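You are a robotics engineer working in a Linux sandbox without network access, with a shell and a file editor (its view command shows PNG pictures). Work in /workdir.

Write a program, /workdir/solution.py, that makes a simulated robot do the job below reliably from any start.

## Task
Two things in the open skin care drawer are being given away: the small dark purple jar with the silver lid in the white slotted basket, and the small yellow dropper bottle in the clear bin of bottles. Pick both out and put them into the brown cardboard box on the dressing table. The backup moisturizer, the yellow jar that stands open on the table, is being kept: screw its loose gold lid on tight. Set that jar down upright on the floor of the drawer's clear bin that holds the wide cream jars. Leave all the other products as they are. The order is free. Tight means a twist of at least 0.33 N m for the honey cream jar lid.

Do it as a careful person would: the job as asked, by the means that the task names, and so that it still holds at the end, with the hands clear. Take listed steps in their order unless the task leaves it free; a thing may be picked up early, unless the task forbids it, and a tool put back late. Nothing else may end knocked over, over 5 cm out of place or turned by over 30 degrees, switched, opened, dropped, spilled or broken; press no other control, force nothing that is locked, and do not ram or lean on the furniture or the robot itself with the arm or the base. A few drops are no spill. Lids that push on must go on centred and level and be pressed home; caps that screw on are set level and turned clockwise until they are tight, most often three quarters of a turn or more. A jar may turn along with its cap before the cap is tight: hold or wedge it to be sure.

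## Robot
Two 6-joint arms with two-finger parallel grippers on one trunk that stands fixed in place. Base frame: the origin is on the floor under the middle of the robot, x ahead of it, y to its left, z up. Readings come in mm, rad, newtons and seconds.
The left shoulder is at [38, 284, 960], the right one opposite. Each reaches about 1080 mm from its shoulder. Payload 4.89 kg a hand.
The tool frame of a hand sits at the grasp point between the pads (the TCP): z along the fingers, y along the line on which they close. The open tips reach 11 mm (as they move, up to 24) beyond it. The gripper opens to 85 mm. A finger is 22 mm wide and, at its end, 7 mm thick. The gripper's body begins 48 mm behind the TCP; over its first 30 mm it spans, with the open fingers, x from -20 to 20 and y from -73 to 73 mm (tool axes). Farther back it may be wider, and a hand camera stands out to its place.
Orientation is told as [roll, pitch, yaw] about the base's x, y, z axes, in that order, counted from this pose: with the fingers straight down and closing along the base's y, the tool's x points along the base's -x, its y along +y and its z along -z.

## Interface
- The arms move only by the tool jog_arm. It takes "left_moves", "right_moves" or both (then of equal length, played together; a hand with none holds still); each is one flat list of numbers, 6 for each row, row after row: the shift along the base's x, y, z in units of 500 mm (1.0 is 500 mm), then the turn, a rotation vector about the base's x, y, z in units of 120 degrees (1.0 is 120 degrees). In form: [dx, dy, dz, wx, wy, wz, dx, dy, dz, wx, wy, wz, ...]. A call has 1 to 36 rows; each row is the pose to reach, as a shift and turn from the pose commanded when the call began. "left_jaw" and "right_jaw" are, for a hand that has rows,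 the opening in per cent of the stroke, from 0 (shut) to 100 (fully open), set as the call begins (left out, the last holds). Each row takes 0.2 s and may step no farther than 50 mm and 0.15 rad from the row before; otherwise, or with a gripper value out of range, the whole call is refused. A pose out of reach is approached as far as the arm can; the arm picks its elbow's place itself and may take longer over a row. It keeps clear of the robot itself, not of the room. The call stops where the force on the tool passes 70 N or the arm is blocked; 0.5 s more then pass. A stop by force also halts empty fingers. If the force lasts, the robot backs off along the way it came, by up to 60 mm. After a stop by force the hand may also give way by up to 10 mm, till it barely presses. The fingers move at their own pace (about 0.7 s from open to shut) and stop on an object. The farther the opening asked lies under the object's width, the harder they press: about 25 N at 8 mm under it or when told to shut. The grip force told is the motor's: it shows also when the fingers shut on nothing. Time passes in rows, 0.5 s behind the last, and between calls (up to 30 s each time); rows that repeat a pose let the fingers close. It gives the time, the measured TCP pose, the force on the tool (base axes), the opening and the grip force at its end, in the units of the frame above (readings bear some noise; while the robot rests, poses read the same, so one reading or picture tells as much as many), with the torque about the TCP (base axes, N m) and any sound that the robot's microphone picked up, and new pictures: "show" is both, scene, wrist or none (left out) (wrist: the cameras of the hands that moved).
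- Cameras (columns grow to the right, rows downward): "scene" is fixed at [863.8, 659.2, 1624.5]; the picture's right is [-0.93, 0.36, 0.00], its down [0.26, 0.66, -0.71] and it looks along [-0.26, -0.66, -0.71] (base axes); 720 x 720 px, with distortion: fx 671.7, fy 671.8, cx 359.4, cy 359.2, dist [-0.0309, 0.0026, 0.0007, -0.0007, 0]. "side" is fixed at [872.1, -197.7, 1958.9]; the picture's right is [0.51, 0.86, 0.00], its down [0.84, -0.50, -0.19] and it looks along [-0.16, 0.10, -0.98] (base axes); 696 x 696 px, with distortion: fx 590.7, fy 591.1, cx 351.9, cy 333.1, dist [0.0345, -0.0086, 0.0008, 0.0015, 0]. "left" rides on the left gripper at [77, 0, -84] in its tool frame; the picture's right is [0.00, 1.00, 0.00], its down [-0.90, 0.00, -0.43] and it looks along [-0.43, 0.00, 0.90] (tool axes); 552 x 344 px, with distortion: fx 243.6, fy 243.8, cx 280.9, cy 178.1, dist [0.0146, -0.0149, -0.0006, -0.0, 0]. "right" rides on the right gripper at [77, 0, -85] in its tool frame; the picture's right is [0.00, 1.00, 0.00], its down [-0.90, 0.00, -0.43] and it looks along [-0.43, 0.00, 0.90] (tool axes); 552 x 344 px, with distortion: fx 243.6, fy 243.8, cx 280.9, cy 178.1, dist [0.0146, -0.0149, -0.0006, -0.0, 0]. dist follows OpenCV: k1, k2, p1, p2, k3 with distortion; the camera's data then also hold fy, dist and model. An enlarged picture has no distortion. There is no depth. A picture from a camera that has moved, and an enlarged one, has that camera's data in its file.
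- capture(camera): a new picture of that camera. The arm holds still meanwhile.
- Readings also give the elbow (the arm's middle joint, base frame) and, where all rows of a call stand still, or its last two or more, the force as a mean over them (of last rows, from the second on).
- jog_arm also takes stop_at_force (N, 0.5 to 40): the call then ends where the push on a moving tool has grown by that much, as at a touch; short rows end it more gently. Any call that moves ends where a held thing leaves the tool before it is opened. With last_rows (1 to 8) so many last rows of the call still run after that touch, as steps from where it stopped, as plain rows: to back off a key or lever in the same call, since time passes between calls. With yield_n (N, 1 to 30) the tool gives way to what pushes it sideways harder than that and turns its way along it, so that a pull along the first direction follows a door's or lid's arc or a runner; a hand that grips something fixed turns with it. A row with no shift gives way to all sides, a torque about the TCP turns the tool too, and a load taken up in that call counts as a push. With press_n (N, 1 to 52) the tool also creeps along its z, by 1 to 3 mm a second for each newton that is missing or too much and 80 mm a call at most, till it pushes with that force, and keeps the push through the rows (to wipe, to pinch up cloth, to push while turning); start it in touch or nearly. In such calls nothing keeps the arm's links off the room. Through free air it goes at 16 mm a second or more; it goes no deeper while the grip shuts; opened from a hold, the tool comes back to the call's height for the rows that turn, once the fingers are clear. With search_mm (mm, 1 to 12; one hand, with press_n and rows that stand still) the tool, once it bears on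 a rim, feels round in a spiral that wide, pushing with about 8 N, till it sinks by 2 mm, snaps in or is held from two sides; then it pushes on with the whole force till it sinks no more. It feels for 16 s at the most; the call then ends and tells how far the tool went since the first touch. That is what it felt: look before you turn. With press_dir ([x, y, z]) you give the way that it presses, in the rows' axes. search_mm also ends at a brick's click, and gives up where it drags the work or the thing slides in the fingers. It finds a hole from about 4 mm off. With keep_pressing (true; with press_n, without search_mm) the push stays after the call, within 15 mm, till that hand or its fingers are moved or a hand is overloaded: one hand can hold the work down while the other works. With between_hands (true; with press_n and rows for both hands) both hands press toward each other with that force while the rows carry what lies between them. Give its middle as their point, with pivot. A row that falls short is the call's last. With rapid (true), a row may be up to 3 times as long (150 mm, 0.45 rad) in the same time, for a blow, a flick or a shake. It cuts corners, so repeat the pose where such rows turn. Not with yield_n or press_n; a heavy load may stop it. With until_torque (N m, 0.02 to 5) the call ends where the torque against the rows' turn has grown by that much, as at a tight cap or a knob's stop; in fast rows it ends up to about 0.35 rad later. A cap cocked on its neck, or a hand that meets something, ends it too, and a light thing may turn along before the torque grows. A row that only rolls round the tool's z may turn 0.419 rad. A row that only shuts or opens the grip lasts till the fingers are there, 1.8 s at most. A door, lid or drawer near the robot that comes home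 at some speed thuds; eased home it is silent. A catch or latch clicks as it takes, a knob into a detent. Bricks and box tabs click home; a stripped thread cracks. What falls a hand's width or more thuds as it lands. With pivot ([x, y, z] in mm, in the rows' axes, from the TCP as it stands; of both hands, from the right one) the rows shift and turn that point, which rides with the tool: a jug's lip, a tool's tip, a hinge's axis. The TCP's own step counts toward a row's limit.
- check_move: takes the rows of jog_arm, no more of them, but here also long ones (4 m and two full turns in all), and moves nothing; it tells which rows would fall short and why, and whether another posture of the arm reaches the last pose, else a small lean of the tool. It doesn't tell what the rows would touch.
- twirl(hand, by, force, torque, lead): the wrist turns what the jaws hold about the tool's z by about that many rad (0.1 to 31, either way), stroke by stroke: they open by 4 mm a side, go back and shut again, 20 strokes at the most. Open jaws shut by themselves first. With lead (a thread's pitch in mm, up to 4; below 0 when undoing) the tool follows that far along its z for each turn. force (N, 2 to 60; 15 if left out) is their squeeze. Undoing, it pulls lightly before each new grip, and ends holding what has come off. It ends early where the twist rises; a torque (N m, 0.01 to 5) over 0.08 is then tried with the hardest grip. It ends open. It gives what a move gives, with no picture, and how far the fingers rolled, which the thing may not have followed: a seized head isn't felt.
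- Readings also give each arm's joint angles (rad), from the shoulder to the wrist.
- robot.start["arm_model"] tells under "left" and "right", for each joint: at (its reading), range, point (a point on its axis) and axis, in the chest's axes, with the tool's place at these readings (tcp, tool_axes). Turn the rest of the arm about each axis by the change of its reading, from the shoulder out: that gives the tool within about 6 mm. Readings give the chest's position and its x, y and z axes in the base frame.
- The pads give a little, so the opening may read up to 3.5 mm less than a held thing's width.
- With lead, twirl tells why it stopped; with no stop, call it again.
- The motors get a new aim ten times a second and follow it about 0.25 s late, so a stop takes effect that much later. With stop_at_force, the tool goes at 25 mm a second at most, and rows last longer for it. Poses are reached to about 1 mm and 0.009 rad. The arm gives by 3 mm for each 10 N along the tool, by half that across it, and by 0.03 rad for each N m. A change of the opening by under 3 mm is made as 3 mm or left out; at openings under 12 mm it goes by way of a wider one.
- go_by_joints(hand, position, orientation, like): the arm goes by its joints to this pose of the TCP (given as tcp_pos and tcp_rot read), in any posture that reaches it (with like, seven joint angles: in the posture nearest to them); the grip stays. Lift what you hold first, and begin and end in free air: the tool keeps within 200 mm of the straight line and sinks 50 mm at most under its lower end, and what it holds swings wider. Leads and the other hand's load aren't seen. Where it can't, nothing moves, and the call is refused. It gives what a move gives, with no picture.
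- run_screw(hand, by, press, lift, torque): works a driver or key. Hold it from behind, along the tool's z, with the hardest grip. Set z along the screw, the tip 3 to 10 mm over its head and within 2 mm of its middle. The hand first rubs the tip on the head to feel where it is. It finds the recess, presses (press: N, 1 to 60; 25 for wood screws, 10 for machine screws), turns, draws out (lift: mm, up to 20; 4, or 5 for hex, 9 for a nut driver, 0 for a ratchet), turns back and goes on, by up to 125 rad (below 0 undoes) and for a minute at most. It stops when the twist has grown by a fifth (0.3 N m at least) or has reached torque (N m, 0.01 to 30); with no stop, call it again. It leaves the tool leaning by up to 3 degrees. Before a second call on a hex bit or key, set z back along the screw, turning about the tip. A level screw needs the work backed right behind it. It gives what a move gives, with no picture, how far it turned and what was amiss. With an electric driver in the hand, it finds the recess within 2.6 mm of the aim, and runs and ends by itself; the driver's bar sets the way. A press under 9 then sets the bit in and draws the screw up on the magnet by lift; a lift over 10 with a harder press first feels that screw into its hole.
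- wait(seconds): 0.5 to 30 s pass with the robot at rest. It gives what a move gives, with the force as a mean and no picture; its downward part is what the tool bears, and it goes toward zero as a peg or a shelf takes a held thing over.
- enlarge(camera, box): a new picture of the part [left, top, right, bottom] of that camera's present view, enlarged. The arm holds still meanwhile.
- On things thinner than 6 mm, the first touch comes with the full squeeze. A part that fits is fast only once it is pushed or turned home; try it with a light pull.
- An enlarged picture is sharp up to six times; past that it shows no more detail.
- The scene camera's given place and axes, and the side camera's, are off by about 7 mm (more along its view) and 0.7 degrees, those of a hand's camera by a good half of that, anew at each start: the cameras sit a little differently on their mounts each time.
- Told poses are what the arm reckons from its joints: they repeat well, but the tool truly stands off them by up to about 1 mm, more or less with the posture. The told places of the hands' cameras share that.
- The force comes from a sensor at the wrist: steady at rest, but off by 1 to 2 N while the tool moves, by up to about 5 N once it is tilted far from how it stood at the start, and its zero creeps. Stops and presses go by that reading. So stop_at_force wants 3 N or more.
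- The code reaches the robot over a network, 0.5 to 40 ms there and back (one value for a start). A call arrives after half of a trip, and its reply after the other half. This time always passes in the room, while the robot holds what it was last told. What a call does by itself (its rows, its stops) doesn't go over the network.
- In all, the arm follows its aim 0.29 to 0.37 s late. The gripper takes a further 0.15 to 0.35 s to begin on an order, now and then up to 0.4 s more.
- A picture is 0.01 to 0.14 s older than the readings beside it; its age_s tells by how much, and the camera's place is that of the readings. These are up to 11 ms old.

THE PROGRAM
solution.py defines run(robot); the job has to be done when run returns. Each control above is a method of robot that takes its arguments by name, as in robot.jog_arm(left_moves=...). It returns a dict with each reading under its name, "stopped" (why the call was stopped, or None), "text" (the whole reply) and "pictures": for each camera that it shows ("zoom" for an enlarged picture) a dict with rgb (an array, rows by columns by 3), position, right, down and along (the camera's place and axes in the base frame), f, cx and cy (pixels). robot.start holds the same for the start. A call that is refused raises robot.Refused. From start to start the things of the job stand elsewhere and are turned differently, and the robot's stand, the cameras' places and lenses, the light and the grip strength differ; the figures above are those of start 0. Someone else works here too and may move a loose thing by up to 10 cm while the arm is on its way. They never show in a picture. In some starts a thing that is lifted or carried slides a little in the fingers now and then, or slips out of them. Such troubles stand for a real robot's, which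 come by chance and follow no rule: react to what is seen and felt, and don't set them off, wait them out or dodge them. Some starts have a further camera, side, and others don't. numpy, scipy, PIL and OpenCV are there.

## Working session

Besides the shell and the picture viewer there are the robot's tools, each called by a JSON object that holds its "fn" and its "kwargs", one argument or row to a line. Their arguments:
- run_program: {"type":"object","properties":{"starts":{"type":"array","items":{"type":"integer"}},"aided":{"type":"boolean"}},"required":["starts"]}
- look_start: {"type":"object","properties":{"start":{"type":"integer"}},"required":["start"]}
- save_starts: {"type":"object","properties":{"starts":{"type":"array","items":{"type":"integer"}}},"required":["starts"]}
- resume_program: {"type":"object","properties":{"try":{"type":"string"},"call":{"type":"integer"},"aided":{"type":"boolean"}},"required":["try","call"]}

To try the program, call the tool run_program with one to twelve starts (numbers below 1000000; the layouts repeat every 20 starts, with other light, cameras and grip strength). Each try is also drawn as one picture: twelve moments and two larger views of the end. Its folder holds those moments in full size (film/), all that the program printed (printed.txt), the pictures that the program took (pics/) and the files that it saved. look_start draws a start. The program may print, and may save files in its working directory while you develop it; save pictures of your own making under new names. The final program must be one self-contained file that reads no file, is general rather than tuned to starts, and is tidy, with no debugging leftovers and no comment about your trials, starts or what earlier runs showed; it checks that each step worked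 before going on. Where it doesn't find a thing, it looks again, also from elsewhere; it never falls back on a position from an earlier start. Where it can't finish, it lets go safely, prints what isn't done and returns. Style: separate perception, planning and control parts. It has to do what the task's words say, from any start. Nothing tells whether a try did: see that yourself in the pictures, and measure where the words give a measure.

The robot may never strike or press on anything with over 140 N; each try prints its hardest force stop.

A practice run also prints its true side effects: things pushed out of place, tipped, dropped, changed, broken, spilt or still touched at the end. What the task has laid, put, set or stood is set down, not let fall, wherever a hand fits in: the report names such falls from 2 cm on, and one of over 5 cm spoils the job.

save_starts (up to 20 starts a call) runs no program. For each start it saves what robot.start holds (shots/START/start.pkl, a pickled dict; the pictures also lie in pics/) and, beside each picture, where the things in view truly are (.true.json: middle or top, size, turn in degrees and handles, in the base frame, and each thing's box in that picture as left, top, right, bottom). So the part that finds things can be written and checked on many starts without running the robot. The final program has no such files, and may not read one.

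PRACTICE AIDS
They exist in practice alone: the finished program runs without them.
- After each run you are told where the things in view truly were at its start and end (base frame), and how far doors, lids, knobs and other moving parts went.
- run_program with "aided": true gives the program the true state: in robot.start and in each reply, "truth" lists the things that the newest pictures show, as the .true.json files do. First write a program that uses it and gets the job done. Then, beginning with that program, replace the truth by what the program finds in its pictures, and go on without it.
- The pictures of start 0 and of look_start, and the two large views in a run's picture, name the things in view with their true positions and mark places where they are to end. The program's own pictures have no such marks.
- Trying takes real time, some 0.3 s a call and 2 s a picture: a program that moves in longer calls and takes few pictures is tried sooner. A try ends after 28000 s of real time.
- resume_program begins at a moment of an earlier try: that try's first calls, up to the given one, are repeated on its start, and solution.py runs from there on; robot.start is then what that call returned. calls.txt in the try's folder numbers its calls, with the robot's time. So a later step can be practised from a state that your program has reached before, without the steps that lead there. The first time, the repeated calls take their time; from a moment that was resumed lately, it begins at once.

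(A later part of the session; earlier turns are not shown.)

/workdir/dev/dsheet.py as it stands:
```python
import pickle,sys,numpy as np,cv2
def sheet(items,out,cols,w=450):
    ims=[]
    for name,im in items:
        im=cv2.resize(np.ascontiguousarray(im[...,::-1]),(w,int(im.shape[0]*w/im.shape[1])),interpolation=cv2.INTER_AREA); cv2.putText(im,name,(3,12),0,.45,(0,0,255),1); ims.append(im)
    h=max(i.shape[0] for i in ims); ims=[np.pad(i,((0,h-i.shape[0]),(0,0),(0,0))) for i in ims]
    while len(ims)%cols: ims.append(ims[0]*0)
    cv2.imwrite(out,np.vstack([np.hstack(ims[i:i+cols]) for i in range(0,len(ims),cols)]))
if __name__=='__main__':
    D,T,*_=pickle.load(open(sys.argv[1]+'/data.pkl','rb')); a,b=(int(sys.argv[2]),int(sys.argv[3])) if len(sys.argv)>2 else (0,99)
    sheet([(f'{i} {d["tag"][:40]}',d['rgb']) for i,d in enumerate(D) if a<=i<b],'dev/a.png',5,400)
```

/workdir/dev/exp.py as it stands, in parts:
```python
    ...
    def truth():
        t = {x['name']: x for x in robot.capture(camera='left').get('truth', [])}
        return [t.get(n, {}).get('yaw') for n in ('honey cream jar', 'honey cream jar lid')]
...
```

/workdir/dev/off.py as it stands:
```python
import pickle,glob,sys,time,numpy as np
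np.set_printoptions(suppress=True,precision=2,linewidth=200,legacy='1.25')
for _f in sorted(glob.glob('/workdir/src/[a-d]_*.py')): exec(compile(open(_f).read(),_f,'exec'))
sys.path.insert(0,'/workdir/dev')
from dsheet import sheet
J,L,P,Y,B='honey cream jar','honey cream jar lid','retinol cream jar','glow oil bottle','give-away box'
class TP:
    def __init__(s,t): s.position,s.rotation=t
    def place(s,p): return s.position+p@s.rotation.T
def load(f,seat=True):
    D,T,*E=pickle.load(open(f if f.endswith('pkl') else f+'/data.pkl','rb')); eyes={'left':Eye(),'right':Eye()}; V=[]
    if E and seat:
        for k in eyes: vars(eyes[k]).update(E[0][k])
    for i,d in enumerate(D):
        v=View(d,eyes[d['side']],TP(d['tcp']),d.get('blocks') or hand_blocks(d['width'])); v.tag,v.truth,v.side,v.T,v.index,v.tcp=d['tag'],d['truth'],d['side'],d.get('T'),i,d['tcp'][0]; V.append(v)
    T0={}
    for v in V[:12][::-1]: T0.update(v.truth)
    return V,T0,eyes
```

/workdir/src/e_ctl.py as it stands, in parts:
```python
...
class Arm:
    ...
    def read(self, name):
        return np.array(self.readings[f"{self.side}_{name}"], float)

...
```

```bash
cd /workdir && awk '$1>=45 && $1<=70' runs/029_start103/log.txt | grep -v "^ " | sed -E 's/stopped in row.*//' | cut -c1-200; echo; awk '$1>=50 && $1<=66' runs/029_start117/log.txt | grep -v "^ " | sed -E 's/stopped in row.*//' | cut -c1-200; cat > dev/t20.py <<'EOF'
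exec(open('/workdir/dev/off.py').read())
it=[]
V,T,e=load('runs/029_start103')
for i in range(19,29):
    v=V[i]; print(i,v.tag[:30],[(k[-3:],t['centre'],t.get('tilt'),t.get('yaw')) for k,t in v.truth.items() if k in (J,L)])
for i in (20,27,28,29,144,145): it.append((' %d '%i+V[i].tag[:20],V[i].rgb))
sheet(it,'dev/a.png',3,620)
EOF
python dev/t20.py
```

```text
45 114.6 right 29 {} [ 784.8 -227.5  936.2] [-1.43  0.    0.  ] miss 0.7 w 70.0 g 0.1 F [ 0.9  0.3 -0.3] T [-0.03  0.14  0.  ]
46   PIC 18 locate/lid_grasp/thread_lid
47   WEIGH 0.3
48 117.8 right 1 {'right_jaw': 100.0} [ 784.8 -227.4  936.2] [-1.43  0.    0.  ] miss 0.0 w 85.3 g 0.0 F [ 0.8  0.1 -0.1] T [0.   0.13 0.01]
49 122.0 right 17 {} [ 780.4 -180.9  803.3] [ 0.14  0.   -0.01] miss 0.7 w 85.3 g 0.0 F [ 0.5 -0.8  0. ] T [0.1  0.05 0.  ]
50   PIC 19 pick/pick/thread_lid/persist
51 123.6 right 1 {'stop_at_force': 6.0} [ 778.9 -180.7  779.6] [0.14 0.01 0.  ] miss 1.2 w 85.3 g 0.1 F [ 0.5 -0.3  0.2] T [0.04 0.07 0.03]
52 126.0 right 1 {'right_jaw': 62.35} [ 778.8 -180.6  779.5] [ 0.15 -0.    0.  ] miss 0.2 w 61.2 g 23.7 F [ 0.5 -0.5  0.1] T [0.07 0.06 0.02]
53 131.8 right 25 {} [675.6 -48.8 840.8] [ 2.65 -0.    0.  ] miss 0.6 w 61.2 g 23.2 F [ 1.2 -1.   0. ] T [0.17 0.16 0.01]
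54 133.7 right 2 {'stop_at_force': 5.0} [675.8 -48.9 818.8] [ 2.65 -0.   -0.  ] miss 11.5 w 61.2 g 23.8 F [ 0.6 -1.3  1.5] T [0.21 0.03 0.02] 
55 138.3 right 3 {'press_n': 8, 'search_mm': 5} [677.3 -50.7 813.5] [2.66 0.01 0.01] miss 5.8 w 61.2 g 24.1 F [ 0.7 -0.9  1. ] T [0.15 0.05 0.02] the right tool went since the first touch: [1.2, -1.9,
56 140.2 right 6 {'press_n': 7} [676.3 -50.8 813. ] [1.85 0.01 0.01] miss 1.1 w 61.2 g 23.3 F [-1.2 -1.4  6.9] T [0.06 0.12 0.07]
57 141.6 right 3 {} [676.3 -51.  821.4] [1.85 0.01 0.01] miss 3.6 w 61.2 g 23.3 F [ 0.4 -0.6 -2.4] T [0.09 0.06 0.01]
58 142.9 right 3 {} [676.3 -50.3 825.8] [1.85 0.01 0.01] miss 0.9 w 61.2 g 22.7 F [ 0.6 -0.8 -1.6] T [0.12 0.08 0.01]
59   WEIGH 1.5
60 148.9 right 19 {} [ 780.7 -179.   809.2] [0.14 0.01 0.01] miss 9.1 w 61.2 g 23.1 F [-3.6  4.6 15.8] T [0.14 0.09 0.07]
61 150.2 right 3 {} [ 781.3 -179.7  807.7] [0.14 0.01 0.  ] miss 7.6 w 61.2 g 23.5 F [-4.3  7.2 30.2] T [0.27 0.13 0.08]
62 151.6 right 3 {} [ 781.3 -179.7  807.4] [0.14 0.01 0.  ] miss 7.3 w 61.2 g 24.0 F [-3.9 10.6 43.1] T [0.23 0.15 0.05]
63 154.2 right 1 {'right_jaw': 100.0} [ 782.1 -180.6  807.7] [0.14 0.01 0.  ] miss 1.2 w 85.3 g 0.0 F [0.9 0.  0. ] T [0.02 0.14 0.01]
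64 157.9 right 15 {} [686.9 -94.7 912.4] [-1.22 -0.02 -0.01] miss 24.2 w 85.3 g 0.1 F [ 0.5 -0.9  0.3] T [0.13 0.07 0.  ]
65 159.2 right 3 {} [690.2 -90.7 936.7] [-1.22 -0.    0.  ] miss 0.9 w 85.3 g 0.1 F [ 0.6 -0.1 -0.4] T [ 0.02  0.08 -0.01]
66   PIC 20 locate/deliver/thread_lid
67 165.8 right 29 {} [659.8  -7.  935.6] [ 1.93 -0.    0.  ] miss 0.5 w 85.3 g 0.0 F [ 0.6 -1.1  0.3] T [0.16 0.08 0.  ]
68   PIC 21 locate/deliver/thread_lid
69 170.6 right 20 {} [ 761.   -49.6 1036.4] [-0.  -0.1 -0. ] miss 1.0 w 85.3 g 0.1 F [ 0.1 -0.3  0.2] T [ 0.04  0.02 -0.01]
70   PIC 22 search/locate

50   PIC 19 pick/pick/thread_lid/persist
51 126.3 right 1 {'stop_at_force': 6.0} [ 780.9 -131.1  780.7] [-1.59  0.    0.01] miss 0.4 w 85.3 g 0.1 F [ 0.3 -0.5  1.3] T [ 0.08  0.02 -0.02]
52 128.3 right 1 {'right_jaw': 62.35} [ 781.  -131.1  780.7] [-1.59  0.    0.01] miss 0.1 w 62.1 g 21.3 F [-0.1 -0.3  1.4] T [ 0.05 -0.03 -0.02]
53 136.2 right 36 {} [677.2   0.  839.8] [ 2.71 -0.   -0.  ] miss 0.5 w 62.1 g 21.3 F [-0.2  0.4  0.6] T [-0.04 -0.02 -0.02]
54 137.4 right 3 {} [677.2   0.  839.8] [ 2.71 -0.   -0.  ] miss 0.5 w 62.1 g 21.5 F [0.  0.2 0.4] T [-0.01  0.   -0.01]
55 139.3 right 2 {'stop_at_force': 5.0} [677.7   0.  816.6] [ 2.71 -0.    0.  ] miss 9.3 w 62.1 g 21.3 F [-0.4 -0.6  1.1] T [ 0.1  -0.03  0.01] 
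56 156.6 right 3 {'press_n': 8, 'search_mm': 5} [678.8  -4.3 810.8] [ 2.71 -0.    0.  ] miss 7.3 w 61.6 g 20.9 F [-2.4 -1.8  9.8] T [-0.03  0.    0.  ] the right tool went since the first touch: [1.0,
57 158.4 right 6 {'press_n': 7} [678.8  -3.5 808.9] [ 1.92 -0.   -0.01] miss 2.1 w 61.6 g 21.0 F [-0.9  0.8  5.3] T [ 0.02 -0.05  0.02]
58 159.7 right 3 {} [678.5  -3.7 819.1] [ 1.92 -0.   -0.  ] miss 1.8 w 61.6 g 20.3 F [-0.3 -0.4  0.8] T [ 0.07 -0.03 -0.01]
59 160.9 right 3 {} [678.6  -3.8 820.9] [ 1.92 -0.   -0.  ] miss 0.4 w 61.6 g 20.3 F [-0.6 -0.4  1. ] T [ 0.07 -0.08 -0.02]
60   WEIGH -0.6
61 169.7 right 33 {} [ 781.9 -130.9  800.8] [-1.59 -0.    0.  ] miss 1.0 w 61.6 g 20.5 F [-1.2  0.3  0.6] T [-0.05 -0.15  0.01]
62 171.5 right 2 {'stop_at_force': 5.0} [ 781.2 -131.   778.9] [-1.59  0.    0.  ] miss 8.6 w 61.6 g 19.9 F [-1.  -0.5  1. ] T [ 0.06 -0.13 -0.01] 
63 172.9 right 1 {'right_jaw': 100.0} [ 781.2 -131.   778.9] [-1.59  0.    0.  ] miss 0.0 w 85.3 g 0.0 F [-1.1 -0.4  0.7] T [ 0.06 -0.14 -0.01]
64 175.6 right 10 {} [694.6 -41.4 935.9] [-1.16  0.    0.  ] miss 0.8 w 85.3 g 0.3 F [-0.4 -0.2  0.7] T [ 0.03 -0.05 -0.01]
65   PIC 20 locate/deliver/thread_lid
66 182.1 right 29 {} [659.8  41.3 936.1] [1.99 0.   0.  ] miss 0.8 w 85.3 g 0.1 F [-1.  -0.9  1.2] T [ 0.14 -0.15  0.01]
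19 pick/pick/thread_lid/persist [('jar', [676.0, -48.0, 780.0], 0, -172.0), ('lid', [780.0, -180.0, 766.0], 0, -90.0)]
20 locate/deliver/thread_lid [('jar', [783.0, -181.0, 780.0], 0, 89.0), ('lid', [783.0, -181.0, 800.0], 0, -91.0)]
21 locate/deliver/thread_lid [('jar', [783.0, -181.0, 780.0], 0, 89.0)]
22 search/locate [('jar', [783.0, -181.0, 780.0], 0, 89.0), ('lid', [783.0, -181.0, 800.0], 0, -91.0)]
23 search/locate [('jar', [783.0, -181.0, 780.0], 0, 89.0), ('lid', [783.0, -181.0, 800.0], 0, -91.0)]
24 search/locate [('jar', [783.0, -181.0, 780.0], 0, 89.0), ('lid', [783.0, -181.0, 800.0], 0, -91.0)]
25 search/locate [('jar', [783.0, -181.0, 780.0], 0, 89.0), ('lid', [783.0, -181.0, 800.0], 0, -91.0)]
26 search/locate [('jar', [783.0, -181.0, 780.0], 0, 89.0), ('lid', [783.0, -181.0, 800.0], 0, -91.0)]
27 locate/deliver/thread_lid [('jar', [783.0, -181.0, 780.0], 0, 89.0), ('lid', [783.0, -181.0, 800.0], 0, -91.0)]
28 locate/deliver/thread_lid [('jar', [783.0, -181.0, 780.0], 0, 89.0), ('lid', [783.0, -181.0, 800.0], 0, -91.0)]
```

```bash
cd /workdir && wc -l src/*.py && cat src/a_head.py && cat src/f_job.py
```

```text
  207 src/a_head.py
  220 src/b_see.py
  365 src/c_find.py
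  208 src/d_plan.py
  128 src/e_ctl.py
  310 src/f_job.py
 1438 total
"""Clears two products out of a skin care drawer into the give-away box, closes the open
jar on the table and stores it in the drawer's cream bin.

The parts, in order: geometry, perception, planning, control and the job itself.
Lengths are in mm and angles in rad, in the robot's base frame.
"""
from contextlib import suppress
from dataclasses import dataclass, field, replace
from typing import Callable, NamedTuple, Optional

import cv2
import numpy as np
from scipy import fft, ndimage, optimize
from scipy.spatial.transform import Rotation

# ======================================================================================
# Geometry: sizes of the furniture and the hand, poses and footprints
# ======================================================================================

TABLE_TOP = 760.0
TABLE_SPAN = (250.0, 480.0)
CLUTTER_TOP = 900.0
COUNTER_TOP = 887.0
DRAWER_FLOOR = 733.0
DRAWER_WALL = 10.0
DRAWER_WALL_TOP = 813.0
DRAWER_FRONT_TOP = 860.0
DRAWER_SIZE = (520.0, 325.0)
DRAWER_CONTENTS_TOP = 832.0
BIN_RIM = 783.0
BIN_SIZE = (154.0, 228.0)
BIN_WALL = 6.0
BOX_FLOOR = 764.0
BOX_RIM = 850.0
BOX_SIZE = (240.0, 180.0)

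FULL_OPENING = 85.0
CAMERA_PLACE = np.array([77.0, 0.0, -84.0])
FINGERS_DOWN = np.diag([-1.0, 1.0, -1.0])


class Trouble(Exception):
    """A step did not work."""


class Blocked(Trouble):
    """Something was in the way of a thing that was being set down."""


def heading(angle):
    return np.array([np.cos(angle), np.sin(angle)])


def bearing(vector):
    return float(np.arctan2(vector[1], vector[0]))


def distance(a, b):
    return float(np.linalg.norm(np.subtract(a, b)))


class Pose:
    """A pose of the TCP. The yaw is not wrapped. A lean swings the fingers from straight
    down towards the yaw's heading, a roll to the left of it."""

    def __init__(self, xy, z, yaw, lean=0.0, roll=0.0):
        self.xy, self.z = np.array(xy[:2], float), float(z)
        self.yaw, self.lean, self.roll = float(yaw), float(lean), float(roll)

    @property
    def position(self):
        return np.append(self.xy, self.z)

    @property
    def rotation(self):
        turn = Rotation.from_euler("xyz", [self.roll, -self.lean, self.yaw])
        return turn.as_matrix() @ FINGERS_DOWN

    def but(self, **changes):
        return Pose(**{**vars(self), **changes})

    def raised(self, height):
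        return self.but(z=self.z + height)

    def angle_to(self, other):
        return sum(abs(vars(other)[k] - vars(self)[k]) for k in ("yaw", "lean", "roll"))

    def steps_to(self, other, stride, turn):
        """Evenly spaced poses from here on to the other one."""
        count = max(distance(self.position, other.position) / stride, self.angle_to(other) / turn)
        return [Pose(**{k: v + share * (vars(other)[k] - v) for k, v in vars(self).items()})
                for share in np.linspace(0, 1, int(count) + 2)[1:]]

    def place(self, tool_points):
        return self.position + tool_points @ self.rotation.T


class Patch:
    """A level grid of points."""

    def __init__(self, centre, half, step):
        counts = np.ceil(np.broadcast_to(half, 2) / step).astype(int)
        axes = [c + step * np.arange(-n, n + 1) for c, n in zip(centre, counts)]
        self.xy = np.stack(np.meshgrid(*axes, indexing="ij"), axis=-1)
        self.centre, self.step, self.shape = np.array(centre, float), step, self.xy.shape[:2]

    def at(self, height):
        return np.dstack([self.xy, np.full(self.shape, height)])


# A footprint tells how deep points lie inside it; outside, the depth is below zero.

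class Disc(NamedTuple):
    centre: np.ndarray
    radius: float

    def depth(self, xy):
        return self.radius - np.linalg.norm(xy - self.centre, axis=-1)


class Rectangle(NamedTuple):
    """The first of its two sizes lies along the bearing `yaw`."""
    centre: np.ndarray
    size: tuple
    yaw: float

    @classmethod
    def beyond(cls, point, yaw, size):
        """The rectangle that begins at a point and stretches away along a bearing."""
        return cls(point + size[0] / 2 * heading(yaw), size, yaw)

    def point(self, along, across=0.0):
        return self.centre + along * heading(self.yaw) + across * heading(self.yaw + np.pi / 2)

    def depth(self, xy):
        offset = xy - self.centre
        return np.minimum(self.size[0] / 2 - np.abs(offset @ heading(self.yaw)),
                          self.size[1] / 2 - np.abs(offset @ heading(self.yaw + np.pi / 2)))


class Rim(NamedTuple):
    outside: Rectangle
    thickness: float

    def depth(self, xy):
        depth = self.outside.depth(xy)
        return np.minimum(depth, self.thickness - depth)


class Area:
    """The marked points of a patch."""

    def __init__(self, patch, marked):
        self.patch = patch
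        self.depths = patch.step * (ndimage.distance_transform_edt(marked)
                                    - ndimage.distance_transform_edt(~marked))

    def depth(self, xy):
        index = np.rint((xy - self.patch.xy[0, 0]) / self.patch.step).astype(int)
        index = np.clip(index, 0, np.array(self.patch.shape) - 1)
        return self.depths[index[..., 0], index[..., 1]]


class Obstacle(NamedTuple):
    """Everything under a footprint's top."""
    footprint: object
    top: float


def cylinder_points(xy, radius, heights):
    around = xy + radius * heading(np.arange(32) * np.pi / 16).T
    return np.array([(*point, z) for z in heights for point in around])


def tip_reach(opening):
    """How far the finger tips, which swing on a linkage, reach beyond the TCP."""
    return 11 + 52 * (np.sqrt(1 - ((opening / 2 - 4.6) / 57.15) ** 2) - 0.746)


def finger_sections(opening):
    """A finger from its tip to the palm: half width, inner face, outer face, height."""
    tip, pad = tip_reach(opening), opening / 2
    return np.array([(11, pad, pad + 7, tip), (11, pad, pad + 14, tip - 7),
                     (11, pad, pad + 14, tip - 38), (14, pad, pad + 14, tip - 41),
                     (17, pad, pad + 34, tip - 53), (20, 0, max(pad + 32, 62), -50)])


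def hand_blocks(opening):
    """The fingers and the palm as convex blocks, each by its corners in the tool frame."""
    sections = finger_sections(opening)
    blocks = [[(sx * x, side * y, z) for x, inner, outer, z in part
               for y in (inner, outer) for sx in (-1, 1)]
              for part in (sections[:3], sections[3:]) for side in (-1, 1)]
    blocks.append([(x, y, -50) for x in (-20, 20) for y in (-20, 20)])
    return [np.array(block, float) for block in blocks]


def hand_points(opening):
    """Points on the fingers, the body and the camera, in the tool frame."""
    sections = finger_sections(opening)
    stations = [0, 0.5, 1, 2, 3, 3.25, 3.5, 3.75, 4, 5]
    sections = np.array([np.interp(stations, range(6), column) for column in sections.T]).T
    fingers = [(sx * x, side * y, z) for x, inner, outer, z in sections for side in (-1, 1)
               for y in np.linspace(inner, outer, 3) for sx in np.linspace(-1, 1, 5)]
    camera = CAMERA_PLACE + 16 * (np.array(list(np.ndindex(3, 3, 2))) - [1, 1, 0])
    mounts = [(x, y, -86) for x in (-50, 50) for y in (-20, 0, 20)]
    return np.vstack([fingers, camera, mounts, cylinder_points((0, 0), 40, [-78])])


# ======================================================================================
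# The job
# ======================================================================================

ATTEMPTS = 6
TIGHT_TWIST = 0.5     # N m
JAR_PULL = 1.5        # N; more than the lid weighs, and less than the jar with it

# Where a survey looks, relative to its middle, and with which yaw and lean of the hand.
TABLE_STATIONS = (((-40, 200), 0.0, -0.1), ((0, 150), -1.5, -0.25), ((0, -170), -1.5, 0.2),
                  ((-20, -100), 0.0, 0.3), ((0, 50), 1.5, 0.15))
DRAWER_STATIONS = (((0, 0), -1.5, -0.25), ((0, 0), 0.0, 0.2), ((0, 0), 1.5, -0.25),
                   ((0, 0), 2.6, 0.2))
SURVEY_SHIFTS = ((0, 0), (-60, 70), (40, -90))


class Job:
    def __init__(self, robot):
        readings = dict(robot.start)
        self.left, self.right = Arm(robot, "left", readings), Arm(robot, "right", readings)
        self.site = self.workplace = None

    # ---- sharing the room between the arms ----

    def other(self, arm):
        return self.right if arm is self.left else self.left

    def skyline(self, without=None):
        return self.site.skyline(without) if self.site else []

    def park(self, arm):
        if distance(arm.pose.position, arm.rest.position) > 20:
            arm.travel(arm.rest, self.skyline())

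    def recover(self, trouble):
        """Says what went wrong, and puts what a hand still holds back where it came from."""
        print(f"Trouble: {trouble}.")
        for arm in (self.left, self.right):
            grasp = arm.grasp
            if grasp:
                with suppress(Trouble):
                    arm.travel(grasp.pose, self.skyline(grasp.sighting.product))
                    arm.feel(grasp.pose.raised(-10))
                arm.set_opening(grasp.opening)
                self.note(grasp.sighting, arm)

    # ---- looking ----

    def look_from(self, arm, poses):
        self.park(self.other(arm))
        views = []
        for pose in poses:
            arm.travel(pose, self.skyline())
            views.append(arm.look())
        return views

    def look_over(self, arm, middle, stations, span):
        return self.look_from(arm, [
            viewpoint(arm.reach, np.append(middle + offset, 780), yaw, lean, span, 0.3)
            for offset, yaw, lean in stations])

    def survey_table(self):
        views = []
        for shift in SURVEY_SHIFTS:
            middle = self.right.reach.base[:2] + [740, 170] + shift
            views += self.look_over(self.right, middle, TABLE_STATIONS, 380)
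            self.right.eye.calibrate(views)
            found = read_table(views, middle)
            if found:
                return found
        raise Trouble("the box, the open jar or its lid is not to be seen on the table")

    def survey_drawer(self):
        for shift in SURVEY_SHIFTS:
            middle = self.left.reach.base[:2] + [580, -100] + shift
            views = self.look_over(self.left, middle, DRAWER_STATIONS[:3], 420)
            self.left.eye.calibrate(views)
            bins = find_bins(views, Patch(middle, 160, 2.0), np.arange(-0.12, 0.121, 0.02))
            if bins is None:
                continue
            middle = (bins[0].centre + bins[1].centre) / 2
            views += self.look_over(self.left, middle + [0, -35], DRAWER_STATIONS[::-1], 320)
            self.left.eye.calibrate(views)
            bins = find_bins(views, Patch(middle, 20, 1.0),
                             bins[0].yaw + np.linspace(-0.05, 0.05, 21))
            found = bins and read_drawer(views, bins)
            if found:
                return found
        raise Trouble("the bins, the purple jar or the bottle are not to be seen in the drawer")

    def note(self, sighting, arm, foot=None):
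        """Records that a product was last at a hand."""
        self.site.seen[sighting.product] = replace(sighting, xy=arm.pose.xy,
                                                   foot=foot or sighting.foot)

    def follow_box(self, views):
        """Keeps the box's place up to date."""
        box = self.site.box
        box.footprint = find_box(views, Patch(box.footprint.centre, 230, 3.0)) or box.footprint

    def search(self, product):
        """Looks for a product all over the table, and then in the drawer."""
        zones = ((self.right, self.site.bare.patch.centre, TABLE_STATIONS, TABLE_SPAN),
                 (self.left, self.site.drawer.point(-60), DRAWER_STATIONS, (200, 220)))
        for arm, middle, stations, span in zones:
            views = self.look_over(arm, middle, stations, 340)
            if arm is self.right:
                self.follow_box(views)
            found = self.site.find(product, views, Patch(middle, span, 2.0))
            if found:
                self.site.seen[product] = found
                return
        raise Trouble(f"the {product.name} is not to be seen")

    def locate(self, product, wanted):
        """A close, fresh sighting and the arm that took it: the wanted one, if it reaches."""
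        for lost in (False, True):
            if lost:
                self.search(product)
            for _ in range(3):
                near = self.site.seen[product].xy
                lean = 0.0 if self.site.drawer.depth(near) > 0 else 0.4
                arm = wanted if wanted.reach.covers(near, lean) else self.other(wanted)
                views = self.look_from(arm, close_viewpoints(arm.reach, near, arm.pose.yaw))
                if self.site.box.footprint.depth(near) > 0:
                    self.follow_box(views)
                found = self.site.find(product, views, Patch(near, 130, 1.5))
                if found is None:
                    break
                self.site.seen[product] = found
                if distance(found.xy, near) < 20:
                    return arm, found
        raise Trouble(f"the {product.name} cannot be made out from close by")

    # ---- moving products ----

    def pick(self, arm, grasp):
        sighting = grasp.sighting
        in_plain_view = sighting.standing and self.site.drawer.depth(sighting.xy) < 0
        arm.pick(grasp, self.skyline(),
                 lambda view: not in_plain_view or still_there(sighting, view))

    def carry(self, arm, sighting, place):
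        product = sighting.product
        obstacles = self.site.obstacles(without=product)
        grasp = plan_grasp(arm.reach, sighting, obstacles)
        setting, opening = plan_setting(arm.reach, grasp, place, obstacles)
        self.pick(arm, grasp)
        try:
            arm.set_down(setting, self.skyline(without=product))
            arm.set_opening(opening)
        except Blocked:
            place.failures.append(setting.xy)
            raise
        finally:
            self.note(sighting, arm, place.floor)

    def deliver(self, product, wanted, place):
        """Brings a product to a place that the wanted arm serves, by way of the table if only
        the other arm reaches it. One that has merely fallen there is set down anew. Returns
        the sighting that shows it there."""
        troubles, set_down = 0, True
        for _ in range(2 * ATTEMPTS):
            arm, sighting = self.locate(product, wanted)
            if set_down and place.holds(sighting):
                return sighting
            try:
                reaches = (self.left.reach, self.right.reach)
                self.carry(arm, sighting,
                           place if arm is wanted else plan_relay(self.site, product, reaches))
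                set_down = True
            except Trouble as trouble:
                self.recover(trouble)
                troubles, set_down = troubles + 1, False
                if troubles == ATTEMPTS:
                    break
                if place is self.site.box:
                    self.follow_box(self.look_over(self.right, place.footprint.centre,
                                                   DRAWER_STATIONS[:3], 380))
        raise Trouble(f"the {product.name} did not get to its place")

    # ---- closing the jar ----

    def lid_grasp(self):
        """An upright grasp of the lid for the right hand; the lid is moved first if need be."""
        for _ in range(3):
            arm, lid = self.locate(LID, self.right)
            grasp = plan_grasp(arm.reach, lid, self.site.obstacles(without=LID))
            if arm is self.right and grasp.pose.lean == 0:
                return grasp
            self.carry(arm, lid, plan_relay(self.site, LID, (arm.reach, self.right.reach)))
        raise Trouble("the lid cannot be gripped squarely")

    def catch_thread(self, seat, unloaded):
        """Sets the held lid level on the jar and gives it a first turn under a light press.
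        The jar then has to come along with a light pull."""
        arm = self.right
        arm.set_down(seat, self.skyline(without=LID))
        if arm.pose.z > seat.z + 2:
            arm.follow([arm.pose], settle=2, press_n=8, search_mm=5)
        arm.follow([arm.pose.but(yaw=seat.yaw - 0.8)], press_n=7)
        standing = arm.pose
        arm.move(standing.raised(12))
        if arm.weigh() - unloaded < JAR_PULL:
            raise Trouble("the lid has not caught its thread")
        arm.feel(standing.raised(-7))

    def thread_lid(self):
        """Screws the lid on as far as one hand can."""
        arm, seen, reaches = self.right, self.site.seen, (self.left.reach, self.right.reach)
        if seen[LID].foot > TABLE_TOP:
            self.locate(LID, arm)
        if seen[LID].foot == TABLE_TOP:
            self.workplace = plan_workplace(self.site, reaches)
            self.deliver(OPEN_JAR, arm, self.workplace)
        grasp, jar, unloaded = self.lid_grasp(), seen[OPEN_JAR], arm.weigh()
        seat = grasp.setting(jar.xy, jar.foot + LID_SEAT, arm.reach.middle_yaw(jar.xy) + 2.3)
        self.pick(arm, grasp)
        if grasp.sighting.foot > TABLE_TOP:
            arm.grasp = grasp.at(plan_relay(self.site, LID, reaches).footprint.centre, TABLE_TOP)
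        try:
            self.catch_thread(seat, unloaded)
            arm.follow([arm.pose.but(yaw=seat.yaw - 5.0)], press_n=7, until_torque=0.3)
        finally:
            self.note(grasp.sighting, arm, jar.foot + LID_SEAT)
        arm.set_opening(grasp.opening)
        seen[CLOSED_JAR] = replace(jar, product=CLOSED_JAR, xy=arm.pose.xy)
        del seen[LID], seen[OPEN_JAR]

    def twist_tight(self, jar):
        """Turns the held jar's lid stroke by stroke with the left hand until it is tight."""
        arm, opening, yaw = self.left, LID.grip_width + 12, self.right.pose.yaw
        start = Pose(jar.xy, jar.foot + LID_SEAT + tip_reach(LID.grip_width), yaw + 0.6)
        arm.set_opening(opening)
        arm.move(start.raised(200), start.raised(40))
        for _ in range(12):
            if arm.feel(start, force=6.0):
                raise Trouble("the fingers met something beside the lid")
            arm.grip(LID.grip_width)
            at_rest = arm.read("wrist_torque")[2]
            stop = arm.follow([start.but(yaw=yaw - 0.6)], turn=0.04, until_torque=TIGHT_TWIST)
            twist = arm.read("wrist_torque")[2] - at_rest
            arm.set_opening(opening)
            if (stop and "torque" in stop) or twist > 0.9 * TIGHT_TWIST:
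                return
        raise Trouble("the lid does not get tight")

    def tighten_lid(self):
        jar, holder = self.deliver(CLOSED_JAR, self.right, self.workplace), self.right
        hold = side_hold(jar.xy, self.site.table)
        before = hold.but(xy=hold.xy - 90 * heading(hold.yaw))
        way_in = (before.but(z=930, lean=0), before.raised(110), before)
        holder.set_opening(FULL_OPENING)
        holder.move(*way_in)
        try:
            if holder.feel(hold, force=6.0):
                raise Trouble("the fingers met something beside the jar")
            holder.grip(CLOSED_JAR.grip_width)
            self.twist_tight(jar)
        finally:
            self.park(self.left)
            holder.set_opening(FULL_OPENING)
            holder.move(*way_in[::-1])

    # ---- the steps ----

    def persist(self, step):
        for _ in range(ATTEMPTS - 1):
            try:
                return step()
            except Trouble as trouble:
                self.recover(trouble)
        return step()

    def keep_moisturizer(self):
        self.persist(self.thread_lid)
        self.persist(self.tighten_lid)
        self.deliver(CLOSED_JAR, self.left, self.site.cream_bin)

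    def give_away(self, product):
        self.deliver(product, self.right, self.site.box)

    def do(self):
        """Does what it can, and returns what is not done."""
        steps = {"closing the yellow jar and storing it in the cream bin": self.keep_moisturizer,
                 "putting the purple jar into the box": lambda: self.give_away(PURPLE_JAR),
                 "putting the dropper bottle into the box": lambda: self.give_away(BOTTLE)}
        undone = list(steps)
        try:
            self.site = assemble_site(self.survey_table(), self.survey_drawer())
        except Trouble as trouble:
            self.recover(trouble)
            steps = {}
        for name, step in steps.items():
            try:
                step()
                undone.remove(name)
            except Trouble as trouble:
                self.recover(trouble)
        for arm in (self.left, self.right):
            with suppress(Trouble):
                self.park(arm)
        return undone


def run(robot):
    undone = Job(robot).do()
    print("Not done: " + "; ".join(undone) + "." if undone else "The job is done.")
```

```bash
cd /workdir && cat src/c_find.py
```

```text
# ======================================================================================
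# Perception: the products
# ======================================================================================

class Product(NamedTuple):
    """A round product. Heights count from its foot."""
    name: str
    radius: float
    height: float
    rings: tuple            # radius and height of the round edges that it shows from above
    least_score: float      # how clearly those edges have to show
    tint: Callable          # its colour from above
    tint_share: float       # how much of its silhouette has that colour at least
    grip_width: float
    grip_height: float      # where the finger tips go
    perches: tuple = ()     # raised levels on which its foot may also rest
    flank: Callable = None  # the colour of its side, if it can fall over
    lying_area: float = 0   # the area of that colour when it lies


OPEN_JAR = Product("open jar", 31, 40, ((25, 37), (30.5, 28)), 0.3, YELLOW, 0.3, 62, 14)
LID = Product("gold lid", 31, 12, ((30.5, 11), (31, 1)), 0.25, YELLOW, 0.4, 62, 2, (794, 798))
CLOSED_JAR = Product("closed jar", 31, 44, ((30.5, 42), (31, 32)), 0.25, YELLOW, 0.4, 62, 26)
PURPLE_JAR = Product("purple jar", 21, 45, ((20.7, 44),), 0.25, SILVER, 0.7, 42, 28,
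                     tuple(range(736, 772, 3)), PURPLE, 1000)
BOTTLE = Product("yellow dropper bottle", 19, 72, ((19, 30), (10.5, 58), (5.5, 67)), 0.15,
                 AMBER, 0.2, 21, 46, (), AMBER, 2000)
LID_SEAT = 34.0


@dataclass(frozen=True)
class Sighting:
    """Where a product is. One that has fallen over can be gripped along one bearing only."""
    product: Product
    xy: np.ndarray
    foot: float
    across: Optional[float] = None

    @property
    def standing(self):
        return self.across is None

    @property
    def top(self):
        return self.foot + (self.product.height if self.standing else 2 * self.product.radius + 4)

    @property
    def radius(self):
        return self.product.radius if self.standing else 0.65 * self.product.height

    @property
    def grip_width(self):
        return self.product.grip_width if self.standing else 2 * self.product.radius

    @property
    def tip_height(self):
        return self.foot + (self.product.grip_height if self.standing else 7)

    @property
    def points(self):
        return np.vstack([cylinder_points(self.xy, self.radius, (self.foot, self.top)),
                          np.append(self.xy, self.foot)])

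    @property
    def obstacle(self):
        return Obstacle(Disc(self.xy, self.radius), self.top)


def ring_scores(product, views, patch, feet):
    """How well the product's rings show if it stands at each foot height and patch point."""
    return np.mean([outline_scores(views, patch, np.add(feet, height), [circle(radius)])[:, 0]
                    for radius, height in product.rings], axis=0)


def colour_share(sighting, views, test):
    """The largest share of a product's silhouette that has a colour in any view."""
    shares = [0.0]
    for view in views:
        inside = view.silhouette(sighting.points) & view.clear
        if inside.sum() > 100:
            shares.append(test(view.levels[inside] - view.eye.cast).mean())
    return max(shares)


def refine(sighting, views, span, rise):
    """The best match close to a sighting, and its score."""
    patch, feet = Patch(sighting.xy, span, 0.5), sighting.foot + np.arange(-rise, rise + 1)
    scores = ring_scores(sighting.product, views, patch, feet)
    h, i, j = peak(scores)
    return scores[h, i, j], replace(sighting, xy=patch.xy[i, j], foot=feet[h])


def mistaken(sighting, views, score):
    """Whether what looks like the lid, loose or on its jar, is in fact the open jar's mouth."""
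    jar = Sighting(OPEN_JAR, sighting.xy, TABLE_TOP if sighting.product is LID else sighting.foot)
    return sighting.product in (LID, CLOSED_JAR) and score < refine(jar, views, 3, 0)[0]


def find_standing(product, views, patch, floors):
    """The best match of a standing product; `floors` is what each patch point stands on."""
    candidates = []
    for floor in np.unique(floors[floors > 0]):
        feet = [floor] + [level for level in product.perches if level > floor]
        scores = ring_scores(product, views, patch, feet) * (floors == floor)
        for _ in range(4):
            h, i, j = peak(scores)
            if scores[h, i, j] < 0.6 * product.least_score:
                break
            candidates.append(Sighting(product, patch.xy[i, j], feet[h]))
            scores[:, Disc(patch.xy[i, j], 15).depth(patch.xy) > 0] = 0
    best, best_merit = None, 0.0
    for rough in candidates:
        if colour_share(rough, views, product.tint) < product.tint_share:
            continue
        score, found = refine(rough, views, 10, 4)
        merit = score + min(2 * colour_share(found, views, product.flank or product.tint), 0.1)
        if score >= product.least_score and merit > best_merit and not mistaken(found, views, score):
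            best = replace(found, foot=rough.foot) if rough.foot in floors else found
            best_merit = merit
    return best


def find_fallen(product, views, patch, floors):
    """A product that no longer stands, from the blot of its colour."""
    hits, count = coverage(views, patch, TABLE_TOP + product.radius, product.flank)
    blots, _ = ndimage.label(ndimage.binary_opening((hits > 0.6 * count) & (floors > 0),
                                                    iterations=2))
    areas = np.bincount(blots.ravel())[1:] * patch.step ** 2
    if len(areas) == 0 or not 0.55 < areas.max() / product.lying_area < 1.8:
        return None
    blot = blots == 1 + np.argmax(areas)
    spreads, axes = np.linalg.eigh(np.cov(patch.xy[blot].T))
    slender = product.height > 3 * product.radius
    if slender and spreads[1] < 2.2 * spreads[0]:
        return None
    return Sighting(product, patch.xy[blot].mean(axis=0), floors[blot].max(),
                    bearing(axes[:, 0 if slender else 1]))


def find_product(product, views, patch, floors):
    fallen = find_fallen(product, views, patch, floors) if product.flank else None
    return fallen or find_standing(product, views, patch, floors)


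def still_there(sighting, view):
    """Whether one more picture shows a standing product where it was seen."""
    return refine(sighting, [view], 3, 0)[0] > 0.6 * sighting.product.least_score


# ======================================================================================
# Perception: the furniture
# ======================================================================================

def best_outline(views, patch, heights, outline_at, yaws):
    """The score, place and yaw of the best match of an outline that may be turned."""
    scores = outline_scores(views, patch, heights, [outline_at(yaw) for yaw in yaws])
    h, k, i, j = peak(scores)
    return scores[h, k, i, j], patch.xy[i, j], yaws[k]


def find_table(views, things):
    """The table top, as all that lies behind its front edge, which runs before the things."""
    middle = (things[:, 0].min() - 160, things[:, 1].mean())
    score, point, yaw = best_outline(
        views, Patch(middle, (140, 1), 1.5), [TABLE_TOP],
        lambda yaw: joined([stroke(-280j, 280j)], yaw), np.arange(-0.12, 0.121, 0.01))
    return Rectangle.beyond(point, yaw, (600, 2400)) if score > 0.25 else None


def wide_stretches(patch, marked, least_area):
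    """The marked points of a patch without their specks, slivers and small islands."""
    stretches, _ = ndimage.label(ndimage.binary_opening(marked, iterations=3))
    areas = np.bincount(stretches.ravel()) * patch.step ** 2
    return (stretches > 0) & (areas[stretches] > least_area)


def find_bare_top(views, patch, table):
    """The points of the table where some view shows a wide stretch of plain stone."""
    bare = np.zeros(patch.shape, bool)
    for view in views:
        levels, seen = view.sample(patch.at(TABLE_TOP))
        levels = cv2.GaussianBlur(levels, (0, 0), 0.8)
        slope = np.sqrt(np.mean(cv2.Sobel(levels, cv2.CV_32F, 0, 1) ** 2
                                + cv2.Sobel(levels, cv2.CV_32F, 1, 0) ** 2, axis=2))
        busy = np.maximum(slope / (8 * patch.step), 0.1 * hue_and_chroma(levels)[1])
        plain = seen & (ndimage.maximum_filter(busy, 5) < 0.018) & (table.depth(patch.xy) > 0)
        bare |= wide_stretches(patch, plain, 9000)
    return ndimage.binary_closing(bare, iterations=6)


def find_box(views, patch):
    """The cardboard box, by its rim."""
    hits, count = coverage(views, patch, BOX_RIM, CARDBOARD)
    brown = ndimage.uniform_filter(hits / np.maximum(count, 1), int(120 / patch.step)) > 0.4
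    if not brown.any():
        return None
    inside = patch.xy[brown]
    rough = Patch(inside.mean(axis=0), np.ptp(inside, axis=0) / 2 + 20, 2.5)
    rim, heights = np.subtract(BOX_SIZE, 3), [BOX_RIM - 1]
    _, centre, yaw = best_outline(views, rough, heights, lambda yaw: frame(rim, yaw),
                                  np.arange(0, np.pi, 0.04))
    score, centre, yaw = best_outline(views, Patch(centre, 8, 1.0), heights,
                                      lambda yaw: frame(rim, yaw), yaw + np.linspace(-0.04, 0.04, 9))
    return Rectangle(centre, BOX_SIZE, yaw) if score > 0.3 else None


def find_bins(views, patch, yaws):
    """The drawer's two clear bins, which stand one behind the other."""
    def rims(yaw):
        edges = [frame(np.subtract(BIN_SIZE, inset), 0.0, corner=14) for inset in (1, 8)]
        return joined([(points + side * BIN_SIZE[0] / 2, normals)
                       for points, normals in edges for side in (-1, 1)], yaw)

    score, centre, yaw = best_outline(views, patch, [BIN_RIM], rims, yaws)
    pair = Rectangle(centre, BIN_SIZE, yaw)
    bins = [pair._replace(centre=pair.point(side * BIN_SIZE[0] / 2)) for side in (-1, 1)]
    return bins if score > 0.15 else None


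def find_drawer(views, bins):
    """The drawer's outside: its side walls enclose the bins, and its front stands before them."""
    yaw, width = bins[0].yaw, DRAWER_SIZE[1]
    middle = (bins[0].centre + bins[1].centre) / 2
    walls = [stroke(-130 + 1j * side * y, 130 + 1j * side * y)
             for side in (-1, 1) for y in (width / 2, width / 2 - DRAWER_WALL)]
    play = (width - BIN_SIZE[1]) / 2 - DRAWER_WALL
    _, centre, _ = best_outline(views, Patch(middle, (1, play), 1.0), [DRAWER_WALL_TOP],
                                lambda yaw: joined(walls, yaw), [yaw])
    return Rectangle.beyond(centre - (BIN_SIZE[0] + 16) * heading(yaw), yaw, DRAWER_SIZE)


def find_counter(views, drawer, bins):
    """The counter that the drawer runs under."""
    nearest = (bins[1].centre - drawer.centre) @ heading(drawer.yaw) + BIN_SIZE[0] / 2
    _, point, _ = best_outline(
        views, Patch(drawer.point(nearest + 60), (50, 1), 1.0), [COUNTER_TOP],
        lambda yaw: joined([stroke(-140j, 140j)], yaw), [drawer.yaw])
    return Rectangle.beyond(point, drawer.yaw, (600, DRAWER_SIZE[1] + 60))


def find_round_tops(views, patch):
    """The round lids, caps and shoulders of whatever stands in a patch of the drawer."""
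    heights, radii = DRAWER_FLOOR + np.arange(15, 105, 2.0), np.arange(9.0, 34.0, 1.5)
    scores = outline_scores(views, patch, heights, [circle(radius) for radius in radii])
    best = scores.max(axis=1)
    peaks = np.argwhere((best > 0.3) & (best == ndimage.maximum_filter(best, (9, 15, 15))))
    tops = []
    for h, i, j in sorted(peaks, key=lambda index: -best[tuple(index)]):
        disc = Disc(patch.xy[i, j], radii[np.argmax(scores[h, :, i, j])] + 1)
        if not any(4 < distance(disc.centre, other.centre) < disc.radius + other.radius - 6
                   for other, _ in tops):
            tops.append(Obstacle(disc, heights[h] + 2))
    return tops


def is_bin_corner(top, bins):
    """Whether a round top is merely the rounded corner of a bin's rim."""
    disc, height = top
    return (disc.radius < 17 and abs(height - BIN_RIM) < 9
            and any(abs(rim.depth(disc.centre)) < disc.radius + 3 for rim in bins))


@dataclass
class Place:
    """Somewhere to set things down, and the spots there at which that has failed."""
    footprint: object
    floor: float
    failures: list = field(default_factory=list)

    def spots(self, product):
        grid = Patch(self.footprint.centre, 120, 2.0).xy
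        failed = sum(Disc(spot, 20).depth(grid) > 0 for spot in self.failures)
        return grid[(self.footprint.depth(grid) >= product.radius) & (failed < 2)]

    def holds(self, sighting):
        return (self.footprint.depth(sighting.xy) > sighting.product.radius - 10
                and sighting.foot < self.floor + 10)


@dataclass
class Site:
    """What is known of the room."""
    table: Rectangle
    bare: Area
    clutter: Area
    box: Place
    drawer: Rectangle
    cream_bin: Place
    bottle_bin: Rectangle
    fixtures: list
    seen: dict

    def obstacles(self, without=None):
        box = Obstacle(Rim(self.box.footprint, 4), BOX_RIM)
        products = [s.obstacle for product, s in self.seen.items() if product is not without]
        return [*self.fixtures, Obstacle(self.clutter, CLUTTER_TOP), box, *products]

    def skyline(self, without=None):
        """The obstacles for travelling: the drawer and the box count as full."""
        return self.obstacles(without) + [Obstacle(self.drawer, DRAWER_CONTENTS_TOP),
                                          Obstacle(self.box.footprint, BOX_RIM)]

    def floors(self, xy):
        """The level on which a product would stand at each point; zero where it cannot."""
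        on_table = (self.bare.depth(xy) > -25) & (self.clutter.depth(xy) < 0)
        return np.select([self.box.footprint.depth(xy) > 0, self.drawer.depth(xy) > 0, on_table],
                         [BOX_FLOOR, DRAWER_FLOOR, TABLE_TOP])

    def find(self, product, views, patch):
        floors = self.floors(patch.xy)
        if product is not BOTTLE:
            floors[self.bottle_bin.depth(patch.xy) > 0] = 0
        return find_product(product, views, patch, floors)


def read_table(views, middle):
    """The table, its bare top, the box and the open jar with its lid, or None if one lacks."""
    patch = Patch(middle, TABLE_SPAN, 2.0)
    box, floors = find_box(views, patch), np.full(patch.shape, TABLE_TOP)
    seen = {product: find_product(product, views, patch, floors) for product in (OPEN_JAR, LID)}
    if box is None or None in seen.values():
        return None
    table = find_table(views, np.array([box.centre - [60, 0], *(s.xy for s in seen.values())]))
    if table is None:
        return None
    bare = find_bare_top(views, patch, table)
    for sighting in seen.values():
        bare |= Disc(sighting.xy, sighting.radius + 30).depth(patch.xy) > 0
    return table, patch, (bare | (box.depth(patch.xy) > -20)) & (table.depth(patch.xy) > 0), box, seen


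def read_drawer(views, bins):
    """The drawer, its cream bin, what is in the way there and the two products to give away."""
    drawer = find_drawer(views, bins)
    patch = Patch(drawer.point(-60), (200, DRAWER_SIZE[1] / 2), 1.5)
    tops = [top for top in find_round_tops(views, patch) if not is_bin_corner(top, bins)]
    bottle_bin, cream_bin = sorted(bins, key=lambda rim: sum(
        disc.radius > 25 and rim.depth(disc.centre) > 0 for disc, _ in tops))
    beside_bins = np.maximum(bottle_bin.depth(patch.xy), cream_bin.depth(patch.xy)) < 0
    areas = {PURPLE_JAR: beside_bins, BOTTLE: bottle_bin.depth(patch.xy) > 0}
    seen = {product: find_standing(product, views, patch, DRAWER_FLOOR * area)
            for product, area in areas.items()}
    if None in seen.values():
        return None
    front = Rectangle.beyond(drawer.point(-DRAWER_SIZE[0] / 2), drawer.yaw + np.pi,
                             (20, DRAWER_SIZE[1] + 60))
    fixtures = [Obstacle(Rim(drawer, DRAWER_WALL), DRAWER_WALL_TOP),
                Obstacle(front, DRAWER_FRONT_TOP),
                Obstacle(find_counter(views, drawer, bins), COUNTER_TOP)]
    fixtures += [Obstacle(Rim(rim, BIN_WALL), BIN_RIM) for rim in bins]
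    fixtures += [top for top in tops
                 if all(distance(top.footprint.centre, s.xy) > 14 for s in seen.values())]
    return drawer, cream_bin, bottle_bin, fixtures, seen


def assemble_site(on_table, in_drawer):
    table, patch, bare, box, table_products = on_table
    drawer, cream_bin, bottle_bin, fixtures, drawer_products = in_drawer
    off_drawer = drawer.depth(patch.xy) < -45
    clutter = wide_stretches(patch, ~bare & off_drawer & (table.depth(patch.xy) > 25), 2500)
    return Site(table, Area(patch, bare & off_drawer), Area(patch, clutter),
                Place(box, BOX_FLOOR), drawer, Place(cream_bin, DRAWER_FLOOR), bottle_bin,
                fixtures, {**table_products, **drawer_products})
```

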